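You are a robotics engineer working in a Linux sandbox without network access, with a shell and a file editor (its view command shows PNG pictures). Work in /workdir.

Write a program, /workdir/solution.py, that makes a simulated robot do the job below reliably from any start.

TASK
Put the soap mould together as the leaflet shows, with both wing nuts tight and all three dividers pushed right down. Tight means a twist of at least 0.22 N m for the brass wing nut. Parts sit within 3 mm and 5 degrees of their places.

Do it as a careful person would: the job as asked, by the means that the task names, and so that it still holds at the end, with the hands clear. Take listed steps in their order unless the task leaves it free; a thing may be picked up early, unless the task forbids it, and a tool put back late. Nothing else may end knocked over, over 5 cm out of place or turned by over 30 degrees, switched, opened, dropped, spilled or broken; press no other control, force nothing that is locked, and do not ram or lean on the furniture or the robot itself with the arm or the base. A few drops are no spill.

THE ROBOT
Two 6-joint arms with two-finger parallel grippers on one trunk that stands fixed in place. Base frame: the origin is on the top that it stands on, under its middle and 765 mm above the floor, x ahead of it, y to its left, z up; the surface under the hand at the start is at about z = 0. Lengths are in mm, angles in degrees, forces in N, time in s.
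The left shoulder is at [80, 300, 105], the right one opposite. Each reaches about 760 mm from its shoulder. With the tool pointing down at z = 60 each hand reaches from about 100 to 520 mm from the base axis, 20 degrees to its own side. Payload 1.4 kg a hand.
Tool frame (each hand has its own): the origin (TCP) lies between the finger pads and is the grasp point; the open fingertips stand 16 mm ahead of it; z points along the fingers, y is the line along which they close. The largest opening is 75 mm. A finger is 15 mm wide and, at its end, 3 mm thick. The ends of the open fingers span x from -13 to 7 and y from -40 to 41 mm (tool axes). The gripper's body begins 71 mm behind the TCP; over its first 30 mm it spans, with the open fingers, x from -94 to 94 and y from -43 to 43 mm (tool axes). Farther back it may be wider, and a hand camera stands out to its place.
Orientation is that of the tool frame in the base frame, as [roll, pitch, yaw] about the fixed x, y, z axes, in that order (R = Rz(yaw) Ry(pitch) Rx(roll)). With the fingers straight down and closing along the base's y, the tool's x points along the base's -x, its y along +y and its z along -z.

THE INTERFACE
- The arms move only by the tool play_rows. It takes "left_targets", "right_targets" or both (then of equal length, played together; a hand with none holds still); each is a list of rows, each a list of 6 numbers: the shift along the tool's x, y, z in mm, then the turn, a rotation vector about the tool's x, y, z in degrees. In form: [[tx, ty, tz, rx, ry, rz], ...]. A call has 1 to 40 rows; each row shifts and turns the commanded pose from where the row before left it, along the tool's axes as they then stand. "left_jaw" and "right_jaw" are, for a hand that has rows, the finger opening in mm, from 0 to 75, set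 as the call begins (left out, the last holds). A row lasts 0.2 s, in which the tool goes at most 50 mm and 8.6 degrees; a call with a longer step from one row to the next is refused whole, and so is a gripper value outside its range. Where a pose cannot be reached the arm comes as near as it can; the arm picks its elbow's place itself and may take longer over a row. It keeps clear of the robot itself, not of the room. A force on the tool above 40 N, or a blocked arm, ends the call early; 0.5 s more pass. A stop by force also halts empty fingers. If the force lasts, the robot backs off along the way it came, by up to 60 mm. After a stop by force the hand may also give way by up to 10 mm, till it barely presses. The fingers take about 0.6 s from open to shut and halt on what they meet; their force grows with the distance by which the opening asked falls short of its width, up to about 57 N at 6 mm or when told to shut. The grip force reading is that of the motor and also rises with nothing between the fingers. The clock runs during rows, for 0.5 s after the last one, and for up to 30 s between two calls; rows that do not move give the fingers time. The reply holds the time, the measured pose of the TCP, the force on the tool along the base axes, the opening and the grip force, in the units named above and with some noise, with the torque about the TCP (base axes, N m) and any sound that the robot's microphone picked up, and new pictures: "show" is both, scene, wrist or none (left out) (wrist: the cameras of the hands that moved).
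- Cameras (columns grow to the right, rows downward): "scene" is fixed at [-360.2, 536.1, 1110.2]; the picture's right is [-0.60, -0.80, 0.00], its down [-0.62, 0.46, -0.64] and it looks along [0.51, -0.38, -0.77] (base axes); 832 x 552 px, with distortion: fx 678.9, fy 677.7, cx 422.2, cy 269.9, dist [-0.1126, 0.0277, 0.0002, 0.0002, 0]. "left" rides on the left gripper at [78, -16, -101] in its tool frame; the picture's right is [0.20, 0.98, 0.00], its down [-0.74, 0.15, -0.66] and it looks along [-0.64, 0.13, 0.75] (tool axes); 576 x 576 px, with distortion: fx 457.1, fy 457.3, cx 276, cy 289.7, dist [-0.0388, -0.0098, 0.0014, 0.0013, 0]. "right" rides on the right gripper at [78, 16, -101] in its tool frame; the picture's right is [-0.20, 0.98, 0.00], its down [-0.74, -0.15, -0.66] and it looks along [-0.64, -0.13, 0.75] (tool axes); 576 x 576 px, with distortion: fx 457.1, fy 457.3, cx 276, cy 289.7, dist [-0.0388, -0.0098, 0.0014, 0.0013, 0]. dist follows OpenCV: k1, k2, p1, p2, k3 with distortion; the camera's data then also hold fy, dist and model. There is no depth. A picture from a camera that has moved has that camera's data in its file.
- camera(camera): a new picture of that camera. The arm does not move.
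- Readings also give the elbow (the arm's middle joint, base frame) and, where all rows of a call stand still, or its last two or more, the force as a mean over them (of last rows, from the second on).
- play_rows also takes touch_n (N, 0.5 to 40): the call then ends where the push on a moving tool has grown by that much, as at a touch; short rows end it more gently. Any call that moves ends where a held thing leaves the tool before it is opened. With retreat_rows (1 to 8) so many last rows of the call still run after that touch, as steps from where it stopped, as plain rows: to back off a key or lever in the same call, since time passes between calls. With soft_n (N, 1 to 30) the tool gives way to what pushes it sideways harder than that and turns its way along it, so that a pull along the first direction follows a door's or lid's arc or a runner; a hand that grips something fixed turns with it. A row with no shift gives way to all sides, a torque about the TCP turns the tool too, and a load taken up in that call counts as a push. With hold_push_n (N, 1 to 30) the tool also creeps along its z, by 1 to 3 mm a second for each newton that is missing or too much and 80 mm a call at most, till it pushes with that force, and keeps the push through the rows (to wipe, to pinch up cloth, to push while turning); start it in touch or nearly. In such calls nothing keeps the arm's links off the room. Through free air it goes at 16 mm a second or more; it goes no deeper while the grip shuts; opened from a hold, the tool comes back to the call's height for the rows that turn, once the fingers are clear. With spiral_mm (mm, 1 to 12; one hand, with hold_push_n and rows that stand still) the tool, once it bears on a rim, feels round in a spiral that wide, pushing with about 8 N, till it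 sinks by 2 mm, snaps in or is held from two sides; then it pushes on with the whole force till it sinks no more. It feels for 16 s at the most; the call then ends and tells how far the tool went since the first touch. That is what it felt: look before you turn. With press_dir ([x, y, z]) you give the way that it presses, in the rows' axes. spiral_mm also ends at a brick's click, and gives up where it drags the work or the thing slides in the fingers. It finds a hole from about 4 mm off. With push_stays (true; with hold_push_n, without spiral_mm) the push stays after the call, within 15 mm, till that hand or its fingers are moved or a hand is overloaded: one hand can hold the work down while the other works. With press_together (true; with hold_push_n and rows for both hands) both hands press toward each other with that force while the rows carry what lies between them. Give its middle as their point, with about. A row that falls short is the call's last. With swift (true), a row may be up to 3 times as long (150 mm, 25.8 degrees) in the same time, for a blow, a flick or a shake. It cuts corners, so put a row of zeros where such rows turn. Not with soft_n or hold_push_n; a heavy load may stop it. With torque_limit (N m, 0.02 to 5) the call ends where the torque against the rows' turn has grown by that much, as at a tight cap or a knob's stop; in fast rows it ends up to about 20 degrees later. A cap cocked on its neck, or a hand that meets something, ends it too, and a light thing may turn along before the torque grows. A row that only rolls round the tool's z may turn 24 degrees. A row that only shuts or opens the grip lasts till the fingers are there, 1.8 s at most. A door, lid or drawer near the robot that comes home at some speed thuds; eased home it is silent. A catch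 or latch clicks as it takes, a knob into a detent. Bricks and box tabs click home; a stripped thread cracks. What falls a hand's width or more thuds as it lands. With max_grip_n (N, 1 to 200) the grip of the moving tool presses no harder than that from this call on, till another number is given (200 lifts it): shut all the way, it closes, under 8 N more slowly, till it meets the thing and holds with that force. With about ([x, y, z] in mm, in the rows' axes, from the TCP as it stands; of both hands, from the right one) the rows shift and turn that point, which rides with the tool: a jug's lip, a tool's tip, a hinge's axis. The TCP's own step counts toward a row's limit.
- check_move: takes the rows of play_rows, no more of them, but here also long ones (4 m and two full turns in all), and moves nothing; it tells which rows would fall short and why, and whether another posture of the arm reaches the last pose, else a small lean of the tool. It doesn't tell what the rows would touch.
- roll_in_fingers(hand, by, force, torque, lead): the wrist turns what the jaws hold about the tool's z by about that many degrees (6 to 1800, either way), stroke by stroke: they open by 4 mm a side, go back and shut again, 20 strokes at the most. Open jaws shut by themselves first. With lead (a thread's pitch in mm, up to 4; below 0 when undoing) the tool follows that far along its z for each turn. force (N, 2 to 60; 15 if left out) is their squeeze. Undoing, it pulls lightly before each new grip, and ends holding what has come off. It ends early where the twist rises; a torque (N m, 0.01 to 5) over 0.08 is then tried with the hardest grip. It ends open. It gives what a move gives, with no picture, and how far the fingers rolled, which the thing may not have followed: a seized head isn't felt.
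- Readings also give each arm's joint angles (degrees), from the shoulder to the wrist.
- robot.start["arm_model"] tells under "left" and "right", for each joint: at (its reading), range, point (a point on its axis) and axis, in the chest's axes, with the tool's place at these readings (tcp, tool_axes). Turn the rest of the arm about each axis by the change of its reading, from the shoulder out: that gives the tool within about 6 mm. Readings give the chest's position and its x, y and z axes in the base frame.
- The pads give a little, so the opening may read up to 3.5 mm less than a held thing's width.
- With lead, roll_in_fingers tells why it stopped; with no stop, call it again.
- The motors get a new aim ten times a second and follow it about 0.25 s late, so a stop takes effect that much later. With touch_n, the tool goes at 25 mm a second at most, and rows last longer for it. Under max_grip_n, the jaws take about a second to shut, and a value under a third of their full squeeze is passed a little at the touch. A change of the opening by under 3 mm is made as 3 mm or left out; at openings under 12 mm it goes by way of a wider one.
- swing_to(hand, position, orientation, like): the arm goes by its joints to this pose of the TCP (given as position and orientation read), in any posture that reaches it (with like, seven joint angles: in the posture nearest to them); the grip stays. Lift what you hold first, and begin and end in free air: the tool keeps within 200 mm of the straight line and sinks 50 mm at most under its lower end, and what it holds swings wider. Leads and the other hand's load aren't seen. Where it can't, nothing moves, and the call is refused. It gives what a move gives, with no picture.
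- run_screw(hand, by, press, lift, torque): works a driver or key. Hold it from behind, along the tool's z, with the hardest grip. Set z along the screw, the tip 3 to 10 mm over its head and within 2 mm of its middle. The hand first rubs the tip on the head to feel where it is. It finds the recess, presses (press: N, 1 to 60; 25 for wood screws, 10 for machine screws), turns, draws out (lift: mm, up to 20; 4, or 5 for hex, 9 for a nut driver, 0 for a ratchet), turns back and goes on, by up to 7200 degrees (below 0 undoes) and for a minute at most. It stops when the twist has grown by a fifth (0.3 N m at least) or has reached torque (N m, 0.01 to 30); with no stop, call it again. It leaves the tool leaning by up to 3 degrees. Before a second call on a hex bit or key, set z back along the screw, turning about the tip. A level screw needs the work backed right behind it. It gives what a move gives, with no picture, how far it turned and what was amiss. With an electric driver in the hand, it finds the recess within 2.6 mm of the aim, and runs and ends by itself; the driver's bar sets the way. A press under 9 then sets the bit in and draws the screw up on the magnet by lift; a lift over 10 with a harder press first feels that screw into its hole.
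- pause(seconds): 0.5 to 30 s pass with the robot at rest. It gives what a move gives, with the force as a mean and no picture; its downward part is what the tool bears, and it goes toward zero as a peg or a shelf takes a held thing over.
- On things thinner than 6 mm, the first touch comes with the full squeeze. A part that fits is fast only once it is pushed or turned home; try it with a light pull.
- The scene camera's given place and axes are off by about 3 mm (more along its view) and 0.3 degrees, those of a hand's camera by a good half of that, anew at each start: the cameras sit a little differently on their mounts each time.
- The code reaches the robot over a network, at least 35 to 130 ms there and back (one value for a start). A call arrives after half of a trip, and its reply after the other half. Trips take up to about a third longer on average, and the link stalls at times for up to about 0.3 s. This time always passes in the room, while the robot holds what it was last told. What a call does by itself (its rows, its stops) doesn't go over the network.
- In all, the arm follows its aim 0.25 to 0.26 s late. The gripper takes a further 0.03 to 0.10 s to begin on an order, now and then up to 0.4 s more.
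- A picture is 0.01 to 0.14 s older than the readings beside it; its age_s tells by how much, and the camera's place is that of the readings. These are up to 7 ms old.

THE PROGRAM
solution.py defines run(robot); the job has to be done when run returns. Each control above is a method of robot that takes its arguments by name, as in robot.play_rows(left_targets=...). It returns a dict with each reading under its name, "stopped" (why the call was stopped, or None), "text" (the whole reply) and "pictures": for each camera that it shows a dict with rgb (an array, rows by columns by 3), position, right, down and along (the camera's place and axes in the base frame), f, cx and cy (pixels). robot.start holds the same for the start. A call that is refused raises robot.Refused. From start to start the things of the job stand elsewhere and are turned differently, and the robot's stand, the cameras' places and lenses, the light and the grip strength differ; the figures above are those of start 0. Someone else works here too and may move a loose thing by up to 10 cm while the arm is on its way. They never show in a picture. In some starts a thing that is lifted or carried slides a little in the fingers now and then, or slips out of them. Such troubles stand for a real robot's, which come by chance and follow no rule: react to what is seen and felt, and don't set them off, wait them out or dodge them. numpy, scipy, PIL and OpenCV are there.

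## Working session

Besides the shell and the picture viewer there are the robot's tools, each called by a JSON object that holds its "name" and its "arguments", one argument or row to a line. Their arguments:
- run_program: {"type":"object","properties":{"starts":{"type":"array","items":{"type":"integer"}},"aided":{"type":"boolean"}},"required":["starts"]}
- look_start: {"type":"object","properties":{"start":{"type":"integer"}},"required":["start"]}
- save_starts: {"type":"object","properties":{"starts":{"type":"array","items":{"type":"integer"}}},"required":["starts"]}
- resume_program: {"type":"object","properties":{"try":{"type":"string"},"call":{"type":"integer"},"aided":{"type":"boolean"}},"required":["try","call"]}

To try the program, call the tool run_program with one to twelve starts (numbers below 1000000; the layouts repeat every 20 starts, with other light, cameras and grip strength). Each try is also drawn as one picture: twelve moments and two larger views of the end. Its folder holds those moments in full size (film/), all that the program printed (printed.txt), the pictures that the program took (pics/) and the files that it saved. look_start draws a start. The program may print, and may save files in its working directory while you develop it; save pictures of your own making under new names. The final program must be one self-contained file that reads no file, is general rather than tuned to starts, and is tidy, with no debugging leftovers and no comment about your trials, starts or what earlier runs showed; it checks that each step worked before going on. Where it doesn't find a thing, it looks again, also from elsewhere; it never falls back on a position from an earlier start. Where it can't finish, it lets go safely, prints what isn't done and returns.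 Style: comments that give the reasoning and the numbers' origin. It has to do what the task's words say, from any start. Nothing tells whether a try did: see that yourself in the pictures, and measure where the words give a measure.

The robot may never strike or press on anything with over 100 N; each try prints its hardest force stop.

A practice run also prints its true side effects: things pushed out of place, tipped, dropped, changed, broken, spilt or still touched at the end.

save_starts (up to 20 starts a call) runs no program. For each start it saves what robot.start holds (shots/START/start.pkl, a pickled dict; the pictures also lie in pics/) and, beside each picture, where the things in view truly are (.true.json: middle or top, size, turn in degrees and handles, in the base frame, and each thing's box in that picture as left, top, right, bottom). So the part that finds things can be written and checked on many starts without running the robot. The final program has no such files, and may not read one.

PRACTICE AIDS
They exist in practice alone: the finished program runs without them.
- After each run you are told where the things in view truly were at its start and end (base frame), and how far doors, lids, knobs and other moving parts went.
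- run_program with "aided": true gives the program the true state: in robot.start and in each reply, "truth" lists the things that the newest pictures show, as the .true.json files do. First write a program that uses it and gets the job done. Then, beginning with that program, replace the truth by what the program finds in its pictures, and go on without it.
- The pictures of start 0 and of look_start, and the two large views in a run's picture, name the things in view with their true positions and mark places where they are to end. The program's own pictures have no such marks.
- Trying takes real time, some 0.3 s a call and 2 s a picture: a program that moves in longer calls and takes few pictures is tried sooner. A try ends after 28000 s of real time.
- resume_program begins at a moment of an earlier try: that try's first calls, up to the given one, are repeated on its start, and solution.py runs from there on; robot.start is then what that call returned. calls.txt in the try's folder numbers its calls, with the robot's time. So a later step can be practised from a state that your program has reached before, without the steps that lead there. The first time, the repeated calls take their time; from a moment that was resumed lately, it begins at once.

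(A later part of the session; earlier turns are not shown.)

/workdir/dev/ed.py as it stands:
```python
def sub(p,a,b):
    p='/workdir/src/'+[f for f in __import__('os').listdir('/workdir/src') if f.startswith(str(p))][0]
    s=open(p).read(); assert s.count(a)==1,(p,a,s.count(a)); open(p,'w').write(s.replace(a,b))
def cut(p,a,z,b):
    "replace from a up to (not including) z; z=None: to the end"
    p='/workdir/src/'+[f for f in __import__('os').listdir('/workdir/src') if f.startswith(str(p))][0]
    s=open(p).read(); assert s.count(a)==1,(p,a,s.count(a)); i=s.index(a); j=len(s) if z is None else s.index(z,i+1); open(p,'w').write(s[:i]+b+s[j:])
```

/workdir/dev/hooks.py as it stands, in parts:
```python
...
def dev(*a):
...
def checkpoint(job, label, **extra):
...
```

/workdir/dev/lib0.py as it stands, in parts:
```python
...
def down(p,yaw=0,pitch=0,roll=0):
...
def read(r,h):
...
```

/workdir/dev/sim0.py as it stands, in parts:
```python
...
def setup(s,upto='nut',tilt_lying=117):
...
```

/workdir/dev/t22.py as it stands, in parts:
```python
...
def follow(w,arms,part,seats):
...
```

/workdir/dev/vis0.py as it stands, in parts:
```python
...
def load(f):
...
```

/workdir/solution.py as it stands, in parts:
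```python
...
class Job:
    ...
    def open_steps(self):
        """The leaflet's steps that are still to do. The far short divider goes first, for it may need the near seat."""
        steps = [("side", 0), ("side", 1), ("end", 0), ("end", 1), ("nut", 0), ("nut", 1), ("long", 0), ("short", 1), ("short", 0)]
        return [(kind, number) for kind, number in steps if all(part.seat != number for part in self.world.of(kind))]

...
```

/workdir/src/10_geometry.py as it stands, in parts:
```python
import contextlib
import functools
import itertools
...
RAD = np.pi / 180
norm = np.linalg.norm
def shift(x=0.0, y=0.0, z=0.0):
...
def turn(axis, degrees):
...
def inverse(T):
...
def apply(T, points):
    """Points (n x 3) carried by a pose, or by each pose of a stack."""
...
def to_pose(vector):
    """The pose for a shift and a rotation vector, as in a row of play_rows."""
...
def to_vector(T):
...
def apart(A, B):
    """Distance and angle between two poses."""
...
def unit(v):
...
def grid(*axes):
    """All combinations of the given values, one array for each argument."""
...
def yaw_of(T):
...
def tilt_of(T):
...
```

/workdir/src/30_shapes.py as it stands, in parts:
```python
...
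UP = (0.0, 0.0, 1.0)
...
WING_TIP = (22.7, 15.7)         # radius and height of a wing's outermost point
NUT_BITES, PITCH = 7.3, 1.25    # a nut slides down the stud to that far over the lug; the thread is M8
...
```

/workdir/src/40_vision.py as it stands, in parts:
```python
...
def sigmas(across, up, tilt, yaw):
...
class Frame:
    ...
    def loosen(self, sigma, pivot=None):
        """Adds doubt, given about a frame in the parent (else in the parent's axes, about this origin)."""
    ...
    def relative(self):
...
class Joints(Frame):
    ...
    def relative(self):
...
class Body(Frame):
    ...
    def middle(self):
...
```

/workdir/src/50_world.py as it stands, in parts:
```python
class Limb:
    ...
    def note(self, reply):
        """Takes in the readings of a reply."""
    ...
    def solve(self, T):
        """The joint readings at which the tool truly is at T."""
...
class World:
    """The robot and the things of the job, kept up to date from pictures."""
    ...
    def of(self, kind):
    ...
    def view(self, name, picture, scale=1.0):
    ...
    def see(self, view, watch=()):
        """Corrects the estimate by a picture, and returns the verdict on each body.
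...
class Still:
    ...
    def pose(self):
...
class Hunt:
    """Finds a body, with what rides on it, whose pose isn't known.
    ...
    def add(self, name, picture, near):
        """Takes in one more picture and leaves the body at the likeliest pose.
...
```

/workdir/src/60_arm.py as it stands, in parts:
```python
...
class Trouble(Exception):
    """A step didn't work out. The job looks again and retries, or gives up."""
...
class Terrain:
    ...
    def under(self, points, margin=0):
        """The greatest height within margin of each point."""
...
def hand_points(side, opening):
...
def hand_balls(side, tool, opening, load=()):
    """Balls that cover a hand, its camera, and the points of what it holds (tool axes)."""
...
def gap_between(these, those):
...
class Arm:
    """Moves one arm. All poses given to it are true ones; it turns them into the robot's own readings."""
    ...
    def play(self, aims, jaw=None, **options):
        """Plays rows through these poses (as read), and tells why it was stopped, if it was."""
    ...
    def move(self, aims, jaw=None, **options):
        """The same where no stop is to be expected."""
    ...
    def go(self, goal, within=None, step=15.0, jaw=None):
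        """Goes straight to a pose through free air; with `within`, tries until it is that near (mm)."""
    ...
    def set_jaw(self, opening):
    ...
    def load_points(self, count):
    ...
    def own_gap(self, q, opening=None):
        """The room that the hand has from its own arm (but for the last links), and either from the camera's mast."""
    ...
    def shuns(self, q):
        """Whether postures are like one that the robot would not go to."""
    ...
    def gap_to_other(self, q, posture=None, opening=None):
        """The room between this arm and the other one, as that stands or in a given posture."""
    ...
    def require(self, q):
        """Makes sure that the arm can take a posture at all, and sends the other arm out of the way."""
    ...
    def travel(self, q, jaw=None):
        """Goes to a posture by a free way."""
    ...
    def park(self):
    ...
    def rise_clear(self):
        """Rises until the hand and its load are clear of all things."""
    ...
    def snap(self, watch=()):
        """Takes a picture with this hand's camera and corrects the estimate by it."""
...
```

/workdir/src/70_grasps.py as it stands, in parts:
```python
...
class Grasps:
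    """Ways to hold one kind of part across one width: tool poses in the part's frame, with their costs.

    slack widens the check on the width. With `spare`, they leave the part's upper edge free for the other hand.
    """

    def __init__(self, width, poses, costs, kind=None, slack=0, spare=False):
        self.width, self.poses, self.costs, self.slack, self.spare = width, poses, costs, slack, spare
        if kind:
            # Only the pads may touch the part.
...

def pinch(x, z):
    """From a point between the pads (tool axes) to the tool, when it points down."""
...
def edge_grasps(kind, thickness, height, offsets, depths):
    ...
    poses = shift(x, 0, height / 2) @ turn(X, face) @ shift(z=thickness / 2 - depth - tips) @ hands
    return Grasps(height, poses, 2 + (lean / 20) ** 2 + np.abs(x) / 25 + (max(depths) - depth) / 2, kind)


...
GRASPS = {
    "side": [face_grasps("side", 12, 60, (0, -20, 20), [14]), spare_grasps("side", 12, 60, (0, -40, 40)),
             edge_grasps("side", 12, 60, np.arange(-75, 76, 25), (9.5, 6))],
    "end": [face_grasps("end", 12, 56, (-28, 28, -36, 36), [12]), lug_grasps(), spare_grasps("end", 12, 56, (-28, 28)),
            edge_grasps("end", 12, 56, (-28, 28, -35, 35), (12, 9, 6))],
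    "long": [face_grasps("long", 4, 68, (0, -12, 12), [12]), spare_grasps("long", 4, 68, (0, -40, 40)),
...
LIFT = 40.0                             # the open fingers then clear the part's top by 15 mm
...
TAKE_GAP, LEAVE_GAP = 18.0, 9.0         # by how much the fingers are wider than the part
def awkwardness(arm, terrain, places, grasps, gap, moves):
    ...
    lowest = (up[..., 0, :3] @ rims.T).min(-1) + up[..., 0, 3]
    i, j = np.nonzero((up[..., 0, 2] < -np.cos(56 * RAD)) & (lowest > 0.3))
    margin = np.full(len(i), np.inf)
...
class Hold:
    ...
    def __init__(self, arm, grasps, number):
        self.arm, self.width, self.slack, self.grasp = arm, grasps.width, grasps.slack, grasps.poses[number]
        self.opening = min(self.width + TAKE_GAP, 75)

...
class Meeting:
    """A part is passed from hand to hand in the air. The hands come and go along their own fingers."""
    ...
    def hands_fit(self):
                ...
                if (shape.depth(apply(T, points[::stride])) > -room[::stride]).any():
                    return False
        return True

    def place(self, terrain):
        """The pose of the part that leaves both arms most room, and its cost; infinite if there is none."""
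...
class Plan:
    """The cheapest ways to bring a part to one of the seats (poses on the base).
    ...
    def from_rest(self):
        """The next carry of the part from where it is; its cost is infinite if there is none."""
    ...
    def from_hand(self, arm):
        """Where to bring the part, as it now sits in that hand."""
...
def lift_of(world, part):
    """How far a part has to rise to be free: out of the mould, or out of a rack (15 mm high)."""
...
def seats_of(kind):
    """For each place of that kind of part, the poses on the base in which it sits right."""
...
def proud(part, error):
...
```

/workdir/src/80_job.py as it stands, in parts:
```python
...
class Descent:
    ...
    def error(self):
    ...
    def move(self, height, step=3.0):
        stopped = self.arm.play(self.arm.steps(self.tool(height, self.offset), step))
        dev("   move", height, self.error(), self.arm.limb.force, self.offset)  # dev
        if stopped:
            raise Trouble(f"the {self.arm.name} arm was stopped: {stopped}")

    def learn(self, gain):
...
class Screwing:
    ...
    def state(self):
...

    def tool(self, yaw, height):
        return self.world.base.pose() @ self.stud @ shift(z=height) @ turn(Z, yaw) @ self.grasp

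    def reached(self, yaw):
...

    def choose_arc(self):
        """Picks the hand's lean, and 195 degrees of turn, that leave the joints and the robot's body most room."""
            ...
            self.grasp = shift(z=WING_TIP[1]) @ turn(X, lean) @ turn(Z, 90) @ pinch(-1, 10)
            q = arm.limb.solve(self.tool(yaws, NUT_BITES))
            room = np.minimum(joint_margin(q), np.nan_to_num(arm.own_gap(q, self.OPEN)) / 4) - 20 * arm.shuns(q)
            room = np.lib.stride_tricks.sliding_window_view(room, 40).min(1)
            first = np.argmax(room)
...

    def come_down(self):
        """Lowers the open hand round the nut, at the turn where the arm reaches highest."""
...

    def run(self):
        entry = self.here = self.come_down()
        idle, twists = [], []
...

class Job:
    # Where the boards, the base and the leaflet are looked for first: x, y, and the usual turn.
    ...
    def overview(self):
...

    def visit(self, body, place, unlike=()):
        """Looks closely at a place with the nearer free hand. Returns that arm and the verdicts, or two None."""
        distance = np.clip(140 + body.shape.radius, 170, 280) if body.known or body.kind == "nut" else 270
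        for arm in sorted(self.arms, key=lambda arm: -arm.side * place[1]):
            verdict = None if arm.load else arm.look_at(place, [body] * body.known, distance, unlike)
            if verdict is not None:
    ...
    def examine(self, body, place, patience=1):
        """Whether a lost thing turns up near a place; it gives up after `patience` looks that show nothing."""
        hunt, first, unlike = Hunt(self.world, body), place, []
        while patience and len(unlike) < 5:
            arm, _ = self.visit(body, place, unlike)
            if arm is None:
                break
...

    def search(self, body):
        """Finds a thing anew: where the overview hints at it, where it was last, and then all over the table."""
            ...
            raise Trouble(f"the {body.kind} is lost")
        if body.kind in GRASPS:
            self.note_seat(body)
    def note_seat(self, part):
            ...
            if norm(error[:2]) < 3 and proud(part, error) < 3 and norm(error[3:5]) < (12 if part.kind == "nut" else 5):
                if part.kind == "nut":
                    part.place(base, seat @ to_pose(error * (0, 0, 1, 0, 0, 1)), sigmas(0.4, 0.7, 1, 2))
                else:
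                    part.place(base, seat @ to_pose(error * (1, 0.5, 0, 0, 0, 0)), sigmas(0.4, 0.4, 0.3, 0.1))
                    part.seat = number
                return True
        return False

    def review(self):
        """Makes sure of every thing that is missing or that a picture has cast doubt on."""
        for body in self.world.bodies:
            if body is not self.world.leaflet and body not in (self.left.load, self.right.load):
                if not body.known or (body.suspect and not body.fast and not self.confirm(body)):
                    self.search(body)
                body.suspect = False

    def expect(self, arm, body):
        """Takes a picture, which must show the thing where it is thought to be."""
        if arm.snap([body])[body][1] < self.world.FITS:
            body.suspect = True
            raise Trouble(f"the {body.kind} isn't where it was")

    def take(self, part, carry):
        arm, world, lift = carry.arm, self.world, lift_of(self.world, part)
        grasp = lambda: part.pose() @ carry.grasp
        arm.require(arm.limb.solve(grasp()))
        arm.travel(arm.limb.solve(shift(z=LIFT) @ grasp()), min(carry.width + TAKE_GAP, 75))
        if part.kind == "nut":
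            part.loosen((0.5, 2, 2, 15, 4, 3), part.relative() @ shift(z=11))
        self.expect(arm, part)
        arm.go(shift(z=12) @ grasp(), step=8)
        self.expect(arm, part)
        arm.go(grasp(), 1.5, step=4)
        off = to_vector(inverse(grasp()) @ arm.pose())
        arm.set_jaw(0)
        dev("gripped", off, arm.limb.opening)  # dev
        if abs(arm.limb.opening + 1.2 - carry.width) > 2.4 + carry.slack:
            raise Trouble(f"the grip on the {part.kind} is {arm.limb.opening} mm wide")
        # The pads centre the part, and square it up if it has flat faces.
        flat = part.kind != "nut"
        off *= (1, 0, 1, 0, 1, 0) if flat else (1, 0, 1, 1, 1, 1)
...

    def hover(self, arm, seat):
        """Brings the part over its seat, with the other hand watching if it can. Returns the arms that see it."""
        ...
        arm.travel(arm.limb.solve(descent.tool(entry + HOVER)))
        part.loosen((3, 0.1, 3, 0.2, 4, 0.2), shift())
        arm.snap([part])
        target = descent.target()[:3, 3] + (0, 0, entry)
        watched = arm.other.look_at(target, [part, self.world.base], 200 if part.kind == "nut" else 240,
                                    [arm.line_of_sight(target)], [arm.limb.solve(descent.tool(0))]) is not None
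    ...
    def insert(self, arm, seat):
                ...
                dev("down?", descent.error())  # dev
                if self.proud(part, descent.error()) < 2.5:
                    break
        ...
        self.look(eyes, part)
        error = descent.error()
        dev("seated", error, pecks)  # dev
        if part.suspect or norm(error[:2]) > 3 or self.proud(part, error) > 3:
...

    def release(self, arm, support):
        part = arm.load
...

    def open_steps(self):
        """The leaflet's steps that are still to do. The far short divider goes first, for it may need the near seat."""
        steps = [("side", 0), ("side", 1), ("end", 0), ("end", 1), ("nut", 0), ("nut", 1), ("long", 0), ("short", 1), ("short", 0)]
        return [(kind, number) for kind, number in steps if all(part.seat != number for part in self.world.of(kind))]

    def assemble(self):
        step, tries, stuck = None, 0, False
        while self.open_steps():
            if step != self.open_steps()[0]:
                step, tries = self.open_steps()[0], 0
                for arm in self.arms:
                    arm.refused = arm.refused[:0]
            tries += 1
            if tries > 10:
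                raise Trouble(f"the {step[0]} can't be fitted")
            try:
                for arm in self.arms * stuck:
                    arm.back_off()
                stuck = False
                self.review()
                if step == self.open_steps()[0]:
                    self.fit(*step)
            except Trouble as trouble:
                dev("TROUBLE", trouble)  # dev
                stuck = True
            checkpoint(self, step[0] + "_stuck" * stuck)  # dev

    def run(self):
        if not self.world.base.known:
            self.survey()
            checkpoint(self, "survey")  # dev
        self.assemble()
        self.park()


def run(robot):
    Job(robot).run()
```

```bash
cd /workdir && python3 - <<'E'
exec(open('dev/ed.py').read())
sub(70,'''    slack widens the check on the width. With `spare`, they leave the part's upper edge free for the other hand.
    """

    def __init__(self, width, poses, costs, kind=None, slack=0, spare=False):
        self.width, self.poses, self.costs, self.slack, self.spare = width, poses, costs, slack, spare
''','''    slack widens the check on the width, and press is how much farther the hand is aimed before it shuts.
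    With `spare`, they leave the part's upper edge free for the other hand.
    """

    def __init__(self, width, poses, costs, kind=None, slack=0, press=0, spare=False):
        self.width, self.poses, self.costs = width, poses, costs
        self.slack, self.press, self.spare = slack, press, spare
''')
sub(70,'''    return Grasps(height, poses, 2 + (lean / 20) ** 2 + np.abs(x) / 25 + (max(depths) - depth) / 2, kind)
''','''    costs = 2 + (lean / 20) ** 2 + np.abs(x) / 25 + (max(depths) - depth) / 2
    # A divider is so thin that the fingertips have to rest on what it lies on; 3 mm give about 6 N.
    return Grasps(height, poses, costs, kind, press=3 * (thickness < 6))
''')
sub(70,'''        self.arm, self.width, self.slack, self.grasp = arm, grasps.width, grasps.slack, grasps.poses[number]
''','''        self.arm, self.grasp = arm, grasps.poses[number]
        self.width, self.slack, self.press = grasps.width, grasps.slack, grasps.press
''')
sub(70,"(12, 9, 6))","(12, 9, 6, 4))")
sub(70,"np.cos(56 * RAD)","np.cos(60 * RAD)")
sub(70,'''                    return False
        return True
''','''                    return False
        return all(gap_between(hand_balls(giver.arm.side, a, giver.opening), hand_balls(heir.arm.side, across @ b, heir.opening)) > 17
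                   for a, b in (backs[[0, -1]], backs[[-1, 0]]))
''')
sub(80,'''        stopped = self.arm.play(self.arm.steps(self.tool(height, self.offset), step))
        dev("   move", height, self.error(), self.arm.limb.force, self.offset)  # dev
        if stopped:
            raise Trouble(f"the {self.arm.name} arm was stopped: {stopped}")
''','''        self.arm.move(self.arm.steps(self.tool(height, self.offset), step))
        dev("   move", height, self.error(), self.arm.limb.force, self.offset)  # dev
''')
sub(80,'''    def tool(self, yaw, height):
        return self.world.base''','''    def note(self, yaw, height):
        self.nut.place(self.world.base, self.stud @ shift(z=height) @ turn(Z, yaw), sigmas(0.4, 0.5, 0.5, 2))

    def tool(self, yaw, height):
        return self.world.base''')
cut(80,'    def come_down(self):','class Job:','''    def look(self):
        """Measures where the mould has got to, for each stroke may shift it, and how the wings stand."""
        arm, nut, base = self.arm, self.nut, self.world.base
        base.loosen(sigmas(1.5, 0, 0, 0.6))
        shown, share = arm.snap([nut])[nut]
        if base.suspect:
            raise Trouble("the base isn't where it was")
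        if shown > World.ENOUGH and share < World.FITS + 0.1:
            yaw, height = self.state()
            poses = base.pose() @ self.stud @ shift(z=height) @ turn(Z, np.arange(0, 180, 12.0))
            found = Hunt(self.world, nut).choose(self.world.view(arm.name, arm.picture), poses, sigmas(0.7, 1.5, 1, 7))
            self.note(yaw_of(inverse(base.pose()) @ nut.pose()) if found else yaw, height)
            nut.suspect &= not (found or nut.fast)
            dev("  wings", found, yaw, self.state())  # dev
            if nut.suspect:
                raise Trouble("the nut isn't on its stud")

    def come_down(self):
        """Lowers the open hand round the nut, at the turn where the arm reaches highest."""
        arm = self.arm
        q = arm.limb.solve(self.tool(self.yaws, LIFT))
        best = np.argmax(self.room(q).clip(max=10) + self.yaws / 200)
        arm.travel(q[best], self.OPEN)
        self.look()
        arm.go(self.tool(self.yaws[best], self.state()[1]), step=6)
        return self.yaws[best]

    def swing(self, yaw, height):
        """Opens the hand and turns it round the nut; the still rows give the fingers time."""
        self.arm.move([self.arm.aim] * 4 + self.arc(self.here, yaw, height, 15), self.OPEN, swift=True)
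        self.here = yaw

    def regrip(self, look):
        """Swings back as far as the arc allows and takes the wings again."""
        arm, first = self.arm, self.yaws[0] + 12
        for again in (False, True):
            yaw, height = self.state()
            if not again or abs((yaw - self.here + 90) % 180 - 90) > 6:
                self.swing(first + (yaw - first) % 180, height)
                self.rise += 0.6 * (height - self.reached(self.here)[1])
                if look and not again:
                    self.look()
        arm.set_jaw(0)
        self.check_wings()

    def check_wings(self):
        if abs(self.arm.limb.opening + 1 - 2 * WING_TIP[0]) > 2.5:
            raise Trouble("the fingers miss the nut's wings")

    def stroke(self, degrees, **options):
        """Turns the nut on, and returns whether the twist stopped that, and the twist that is read then."""
        arm, (_, height), end = self.arm, self.state(), max(self.here - degrees, self.yaws[0])
        # Aiming 2 mm low presses with about 4 N: the thread catches, and the mould stays down.
        stopped = arm.play(self.arc(self.here, end, height - 2, 8.2) + self.arc(end, end, height - 2, 1) * 2, **options)
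        yaw = self.reached((self.here + end) / 2)[0]
        height -= PITCH * (self.here - yaw) / 360
        dev("  stroke", self.here - yaw, self.reached(yaw)[1], height, arm.limb.opening, arm.limb.force, arm.limb.torque[2])  # dev
        self.note(yaw, height)
        self.here = yaw if stopped else end
        if height < NUT_BITES - PITCH:
            for part in [self.nut] + self.world.of("side") + self.world.of("end"):
                part.fast = True
        self.check_wings()
        return stopped, arm.limb.torque[2]

    def run(self):
        entry = self.here = self.come_down()
        idle, twists = [], []
        # 12 half turns bring it down, and the thread may take two more to catch.
        for number in range(24):
            self.regrip(look=number % 2 == 1)
            if not twists:
                stopped, reading = self.stroke(200, torque_limit=self.TWIST)
                if stopped or (idle and reading > np.median(idle) + 0.15):
                    twists.append(self.TWIST / 2)
                else:
                    idle.append(reading)
            # Once seated, the twist grows by about 0.004 N m a degree. The last turn is made in steps,
            # and measured against the readings while it ran freely, which are the joints' friction.
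            while twists and self.here > self.yaws[0] + 1 and np.mean(twists[-3:]) < self.TWIST:
                reading = self.stroke(np.clip((self.TWIST - twists[-1]) / 0.008, 3, 40))[1]
                twists.append(reading - (np.median(idle) if idle else 0.1))
            if twists and np.mean(twists[-3:]) >= self.TWIST:
                break
        else:
            raise Trouble("the nut doesn't get tight")
        self.swing(entry, 2)
        self.arm.go(self.tool(entry, LIFT), step=8)
        self.look()
        dev("tight", np.mean(twists[-3:]), self.state())  # dev


''')
sub(80,'''            q = arm.limb.solve(self.tool(yaws, NUT_BITES))
            room = np.minimum(joint_margin(q), np.nan_to_num(arm.own_gap(q, self.OPEN)) / 4) - 20 * arm.shuns(q)
''','''            room = self.room(arm.limb.solve(self.tool(yaws, NUT_BITES)))
''')
sub(80,'''    def choose_arc(self):''','''    def room(self, q):
        """For postures: the degrees left to the joints' ends, with 3 mm of room from the robot counted as one."""
        gaps = np.minimum(self.arm.own_gap(q, self.OPEN), self.arm.gap_to_other(q, Arm.PARKED, self.OPEN) - 12)
        return np.minimum(joint_margin(q), np.nan_to_num(gaps) / 3) - 20 * self.arm.shuns(q)

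    def choose_arc(self):''')
sub(80,'''    def visit(self, body, place, unlike=()):
        """Looks closely at a place with the nearer free hand. Returns that arm and the verdicts, or two None."""
''','''    def visit(self, body, place, unlike=(), placed=True):
        """Looks closely at a place with the nearer free hand; if the body is `placed` there, so that it shows well.

        Returns that arm and the verdicts, or two None.
        """
''')
sub(80,"[body] * body.known, distance","[body] * placed, distance")
sub(80,'''        hunt, first, unlike = Hunt(self.world, body), place, []
        while patience and len(unlike) < 5:
            arm, _ = self.visit(body, place, unlike)
''','''        hunt, first, unlike, votes = Hunt(self.world, body), place, [], 0
        while patience and len(unlike) < 5:
            arm, _ = self.visit(body, place, unlike, votes > 0)
''')
cut(80,'    def search(self, body):','        if body.kind in GRASPS:','''    def haunts(self, body):
        """Where to look for a lost thing, and how patiently: where it was, where the overview hints, then all over."""
        last = body.middle() * (1, 1, 0) + (0, 0, 20)
        yield last, 2
        self.park()
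        Hunt(self.world, body).add("scene", self.overview(), last)
        yield body.middle(), 2
        x, y = grid((130, 280, 430), np.arange(-450, 451, 150.0))
        for place in sorted(np.c_[x, y, 0 * x + 20], key=lambda place: norm(place - last)):
            yield place, 1
        yield last, 3

    def search(self, body):
        """Finds a thing anew."""
        body.known, body.seat = False, None
        if not any(self.examine(body, *haunt) for haunt in self.haunts(body)):
            raise Trouble(f"the {body.kind} is lost")
''')
cut(80,'    def take(self, part, carry):','    def hover(self','''    def pinch(self, part, hold, way, stages):
        """Brings the open hand in along a direction, looking from each of these distances, and shuts it on the part."""
        arm = hold.arm
        grasp = lambda: part.pose() @ hold.grasp
        for distance in stages:
            self.expect(arm, part)
            arm.go(shift(*(distance * way)) @ grasp(), 1.5 if hold.press else None, step=8)
        self.expect(arm, part)
        arm.go(grasp(), 1.5, step=4)
        if hold.press:
            arm.move(arm.steps(shift(*(-hold.press * way)) @ grasp(), 2))
        off = to_vector(inverse(grasp()) @ arm.pose())
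        arm.set_jaw(0)
        dev("gripped", off, arm.limb.opening)  # dev
        # The pads give, so the opening reads a little under the width.
        if abs(arm.limb.opening + 1.2 - hold.width) > 2.4 + hold.slack:
            raise Trouble(f"the grip on the {part.kind} is {arm.limb.opening} mm wide")
        # The pads centre the part, and square it up if it has flat faces.
        flat = part.kind != "nut"
        off *= (1, 0, 1, 0, 1, 0) if flat else (1, 0, 1, 1, 1, 1)
        if isinstance(part.parent, Body):
            part.parent.loosen(sigmas(0.7, 0, 0, 0.3))
        part.place(arm.limb.tool, inverse(hold.grasp @ to_pose(off)), np.zeros(6))
        part.loosen((1.2, 0.4, 1.2, 0.8 if hold.width < 50 else 2.5, 1.2, 0.8) if flat else (1.5, 0.4, 1.5, 4, 10, 4), shift())
        arm.load, arm.grip = part, arm.limb.opening

    def check_load(self, arm):
        """Measures anew how the part sits in the hand, for it may have slid between the pads."""
        part = arm.load
        part.loosen((3, 0.1, 3, 0.2, 4, 0.2), shift())
        shown, share = arm.snap([part])[part]
        if shown > World.ENOUGH and share < World.FITS + 0.05:
            part.loosen((7, 0.5, 7, 2, 12, 2), shift())
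            self.world.see(self.world.view(arm.name, arm.picture), [part])
            if part.suspect:
                part.known = False
                raise Trouble(f"the {part.kind} has slid in the fingers")

    def take(self, part, hold):
        """Picks a part up. The hand comes from above, but along the faces that it will pinch."""
        arm, lift, grasp = hold.arm, lift_of(self.world, part), part.pose() @ hold.grasp
        way = unit(UP - grasp[2, 1] * grasp[:3, 1])
        arm.require(arm.limb.solve(grasp))
        arm.travel(arm.limb.solve(shift(*(LIFT * way)) @ grasp), hold.opening)
        if part.kind == "nut":
            part.loosen((0.5, 2, 2, 15, 4, 3), part.relative() @ shift(z=11))
        self.pinch(part, hold, way, [12])
        arm.go(shift(z=lift) @ arm.pose(), step=8)
        arm.rise_clear()
        self.check_load(arm)

    def pass_over(self, carry):
        """Passes the load to the other hand."""
        giver, heir, hold = carry.hold.arm, carry.heir.arm, carry.heir
        part, away = giver.load, shift(z=-Meeting.AWAY)
        heir.park()
        giver.travel(giver.limb.solve(carry.place @ inverse(part.relative())))
        self.check_load(giver)
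        slid, turned = apart(inverse(carry.hold.grasp) @ hold.grasp, part.relative() @ hold.grasp)
        if slid > 2.5 or turned > 3:
            raise Trouble(f"the {part.kind} has slid in the fingers")
        heir.travel(heir.limb.solve(part.pose() @ hold.grasp @ away), hold.opening)
        try:
            self.pinch(part, hold, -heir.pose()[:3, 2], [35, 12])
            giver.load = None
        finally:
            leaver = giver if heir.load else heir
            leaver.set_jaw(min(giver.limb.opening + 1 + LEAVE_GAP, 75) if heir.load else hold.opening)
            leaver.go(leaver.pose() @ away, step=8)
        self.check_load(heir)

''')
sub(80,'''        part.loosen((3, 0.1, 3, 0.2, 4, 0.2), shift())
        arm.snap([part])
        target =''','''        self.check_load(arm)
        target =''')
sub(80,"if self.proud(part, descent.error()) < 2.5","if proud(part, descent.error()) < 2.5")
cut(80,'''        error = descent.error()
        dev("seated"''','    def release(self','''        dev("seated", descent.error(), pecks)  # dev
        if part.suspect or not self.note_seat(part):
            if part.kind == "nut":
                part.place(None, part.pose(), sigmas(2, 2, 5, 5))
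            raise Trouble(f"the {part.kind} doesn't sit right")

''')
sub(80,'''        part.loosen((3, 0.1, 3, 0.2, 4, 0.2), shift())
        arm.snap([part])
        arm.go(tool(6), step=6)
''','''        if part.known:
            self.check_load(arm)
        arm.go(tool(6), step=6)
''')
cut(80,'''        if part.kind == "nut":
            # It rocks''','    def open_steps','''        if part.kind == "nut":
            part.known = False      # it rocks as it comes to rest, so it is looked for anew
        elif part.known:
            arm.snap([part])
        dev("  set down", to_vector(inverse(place) @ part.pose()), tilt_of(part.pose()))  # dev

    def let_go(self, arm):
        """Puts the load down however it is held, at a near spot where it gets lowest; it may tip over there."""
        part = arm.load
        points = np.vstack([hand_points(arm.side, arm.limb.opening + TAKE_GAP), arm.load_points(250)])
        x, y, yaw = grid(np.arange(120, 420, 20.0), np.arange(-420, 421, 20.0), (0, -30, 30, -60, 60, 90))
        tools = shift(x, y) @ turn(Z, yaw) @ shift(*-arm.pose()[:2, 3]) @ arm.pose()
        points = apply(tools, points)
        terrain = arm.terrain()
        drop, roomy = ((points[..., 2] - terrain.under(points, margin)).min(1) for margin in (3, 30))
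        q = arm.limb.solve(shift(z=-drop) @ tools)
        merit = drop + roomy - 0.05 * norm(tools[:, :2, 3] - arm.pose()[:2, 3], axis=1)
        best = np.argmax(np.where((joint_margin(q) > 8) & (arm.own_gap(q) > 25) & ~arm.shuns(q), merit, -np.inf))
        part.known = False
        self.set_down(arm, shift(z=-drop[best]) @ tools[best] @ part.relative())

    def choose(self, kind, number):
        """Picks the part for a seat, and the first carry. One that lies on the base is in the way, and goes first."""
        world, options = self.world, []
        parts = [part for part in world.of(kind) if part.seat is None]
        base = inverse(world.base.pose())
        on_base = [part for part in parts
                   if (np.abs(apply(base @ part.pose(), part.shape.points)[:, :2]) < (140, 85)).all(1).any()]
        for part in on_base or parts:
            plan = Plan(self.arms, world, part, seats_of(kind)[number])
            options.append((plan, plan.from_rest()))
        return min(options, key=lambda option: option[1].cost)

    def fit(self, kind, number):
        """Makes one move toward filling a seat: a carry, or the screwing down of a nut."""
        world = self.world
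        for nut in world.of("nut"):
            if kind == "nut" and nut.seat is None and nut.parent is world.base:
                screwing = Screwing(self.arms, world, nut)
                screwing.arm.other.park()
                screwing.run()
                nut.seat = int(nut.relative()[0, 3] > 0)
                return
        arm = next((arm for arm in self.arms if arm.load), None)
        if arm and arm.load.kind != kind:
            self.let_go(arm)
            return
        if arm:
            plan = Plan(self.arms, world, arm.load, seats_of(kind)[number])
        else:
            plan, carry = self.choose(kind, number)
            if not np.isfinite(carry.cost):
                plan.part.suspect = True
                raise Trouble(f"no way to bring the {kind} to its place")
            arm = carry.hold.arm
            dev("carry", kind, arm.name, carry.cost, carry.seat is not None, to_vector(carry.hold.grasp), to_vector(carry.place))  # dev
            self.take(plan.part, carry.hold)
        carry = plan.from_hand(arm)
        dev("held", carry.cost, carry.seat is not None, carry.heir is not None, to_vector(carry.hold.grasp), to_vector(carry.place))  # dev
        if not np.isfinite(carry.cost):
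            self.let_go(arm)
        elif carry.heir:
            self.pass_over(carry)
        elif carry.seat is None:
            self.set_down(arm, carry.place)
        else:
            self.insert(arm, carry.seat)

''')
cut(80,'    def open_steps(self):','    def run(self):\n        if not self.world.base','''    def open_steps(self):
        """The leaflet's steps that are still to do, as kinds of part and numbers of seats."""
        steps = [(kind, number) for kind in ("side", "end", "nut", "long", "short") for number in range(len(seats_of(kind)))]
        return [(kind, number) for kind, number in steps if all(part.seat != number for part in self.world.of(kind))]

    def recover(self):
        """After trouble: the hands let go of all but their loads and rise clear; a load that sits badly is put down."""
        for arm in self.arms:
            if not arm.load and arm.jaw < 1:
                arm.set_jaw(min(arm.limb.opening + 10, 75))
            arm.rise_clear()
            if arm.load and not arm.load.known:
                self.let_go(arm)

    def assemble(self):
        tries, stuck = collections.Counter(), False
        while self.open_steps():
            step = self.open_steps()[0]
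            # What was in an arm's way a while ago needn't be any longer.
            if tries[step] % 5 == 0:
                for arm in self.arms:
                    arm.refused = arm.refused[:0]
            tries[step] += 1
            if tries[step] > 15:
                raise Trouble(f"the {step[0]} can't be fitted")
            try:
                if stuck:
                    self.recover()
                stuck = False
                self.review()
                if step in self.open_steps()[:1]:
                    self.fit(*step)
            except Trouble as trouble:
                dev("TROUBLE", trouble)  # dev
                stuck = True
            checkpoint(self, step[0] + "_stuck" * stuck)  # dev

''')
sub(10,'import contextlib\n','import collections\nimport contextlib\n')
sub(80,'    def pinch(self, part','    def seize(self, part')
sub(80,'self.pinch(part, hold, way, [12])','self.seize(part, hold, way, [12])')
sub(80,'self.pinch(part, hold, -heir','self.seize(part, hold, -heir')
E
cat > dev/t23.py <<'E'
__name__='x'
exec(open('/workdir/dev/t22.py').read())
kind=sys.argv[1]
for s in map(int,sys.argv[2:]):
    w,arms=setup(s,kind,90)
    res=[]
    for n,seats in enumerate(seats_of(kind)):
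        r=[]
        for part in w.of(kind):
            keep=part.parent,part.local; r.append(follow(w,arms,part,seats)); part.place(*keep,np.zeros(6))
        res.append(' / '.join(r))
    print(s,'  ||  '.join(res),flush=True)
E
export OPENBLAS_NUM_THREADS=1; (timeout 550 python3 dev/t23.py short 0 1 2 3 4 5 6 7 8 9 > /tmp/a.txt & timeout 550 python3 dev/t23.py short 10 11 12 13 14 15 16 17 18 19 > /tmp/b.txt; wait); cat /tmp/a.txt /tmp/b.txt | sed 's/ ok//g; s/\/w4//g'
```

```text
0 R2 / R2  ||  R4 / R4
1 R4 / R4  ||  R9 / R6
2 R4 / R4  ||  R12 / R6
3 R3 / R3  ||  R5 / R4
4 R4 / R3  ||  R7 / R6
5 R3 / R3  ||  R5 / R5
6 R5 / R4  ||  R8 / R6
7 R4 / R4  ||  R48 => L24 => R3 / R7
8 R4 / R3  ||  R6 / R5
9 R8 / R6  ||  FAIL(1s) / FAIL(2s)
10 R5 / R4  ||  R7 / R5
11 R6 / R6  ||  R50 => L26 => R4 / R14
12 R5 / R4  ||  R17 / R6
13 R13 / R7  ||  FAIL(2s) / FAIL(2s)
14 R9 / R6  ||  FAIL(1s) / FAIL(1s)
15 R7 / R6  ||  R53 => L29 => R6 / R53 => L29 => R6
16 R5 / R4  ||  R50 => L26 => R4 / R11
17 R3 / R3  ||  R5 / R4
18 R7 / R5  ||  R51 => L27 => R6 / R51 => L27 => R6
19 R6 / R5  ||  R50 => L26 => R4 / R14
```

```bash
cd /workdir && python3 - <<'E'
exec(open('dev/ed.py').read())
cut(80,'        for part in on_base or parts:','    def fit(self','''        moves = [(part, number, 0) for part in on_base or parts]
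        if (kind, number) == ("short", 1):
            # A short divider can't be stood on the table, but it can wait for another grasp in the near seat.
            waiting = [(part, 1, Plan.HOP) for part in world.of(kind) if part.seat == 0]
            moves += waiting or [(part, 0, Plan.HOP) for part in on_base or parts]
        for part, seat, extra in moves:
            plan = Plan(self.arms, world, part, seats_of(kind)[seat])
            carry = plan.from_rest()
            options.append((carry.cost + extra, plan, carry))
        return min(options, key=lambda option: option[0])[1:]

''')
sub(80,'''        """The leaflet's steps that are still to do, as kinds of part and numbers of seats."""
        steps = [(kind, number) for kind in ("side", "end", "nut", "long", "short") for number in range(len(seats_of(kind)))]
''','''        """The leaflet's steps that are still to do. The far short divider goes first, for it may need the near seat."""
        steps = [("side", 0), ("side", 1), ("end", 0), ("end", 1), ("nut", 0), ("nut", 1), ("long", 0), ("short", 1), ("short", 0)]
''')
sub(80,"        arm.load, arm.grip = part, arm.limb.opening\n","        arm.load, arm.grip, part.seat = part, arm.limb.opening, None\n")
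E
cat > dev/sides.py <<'E'
_os=Job.open_steps
Job.open_steps=lambda s:[x for x in _os(s) if x[0]=='side']
E
python3 dev/build.py dev && python3 -m pyflakes solution.py 2>/dev/null | head; cat dev/lg.sh
```

```text
2549 lines
# lg.sh run [n]: the main lines of a log
grep -v -E "^\S+ \S+ +(see|move|stroke|lower|CHECKPOINT)|^ |^$|^<run" /workdir/runs/$1/log.txt | cut -c1-190 | awk '{k=$0; sub(/^[^ ]+ [^ ]+ /,"",k); if(!(k in s)){print; s[k]=1}}' | tail -${2:-60}
```

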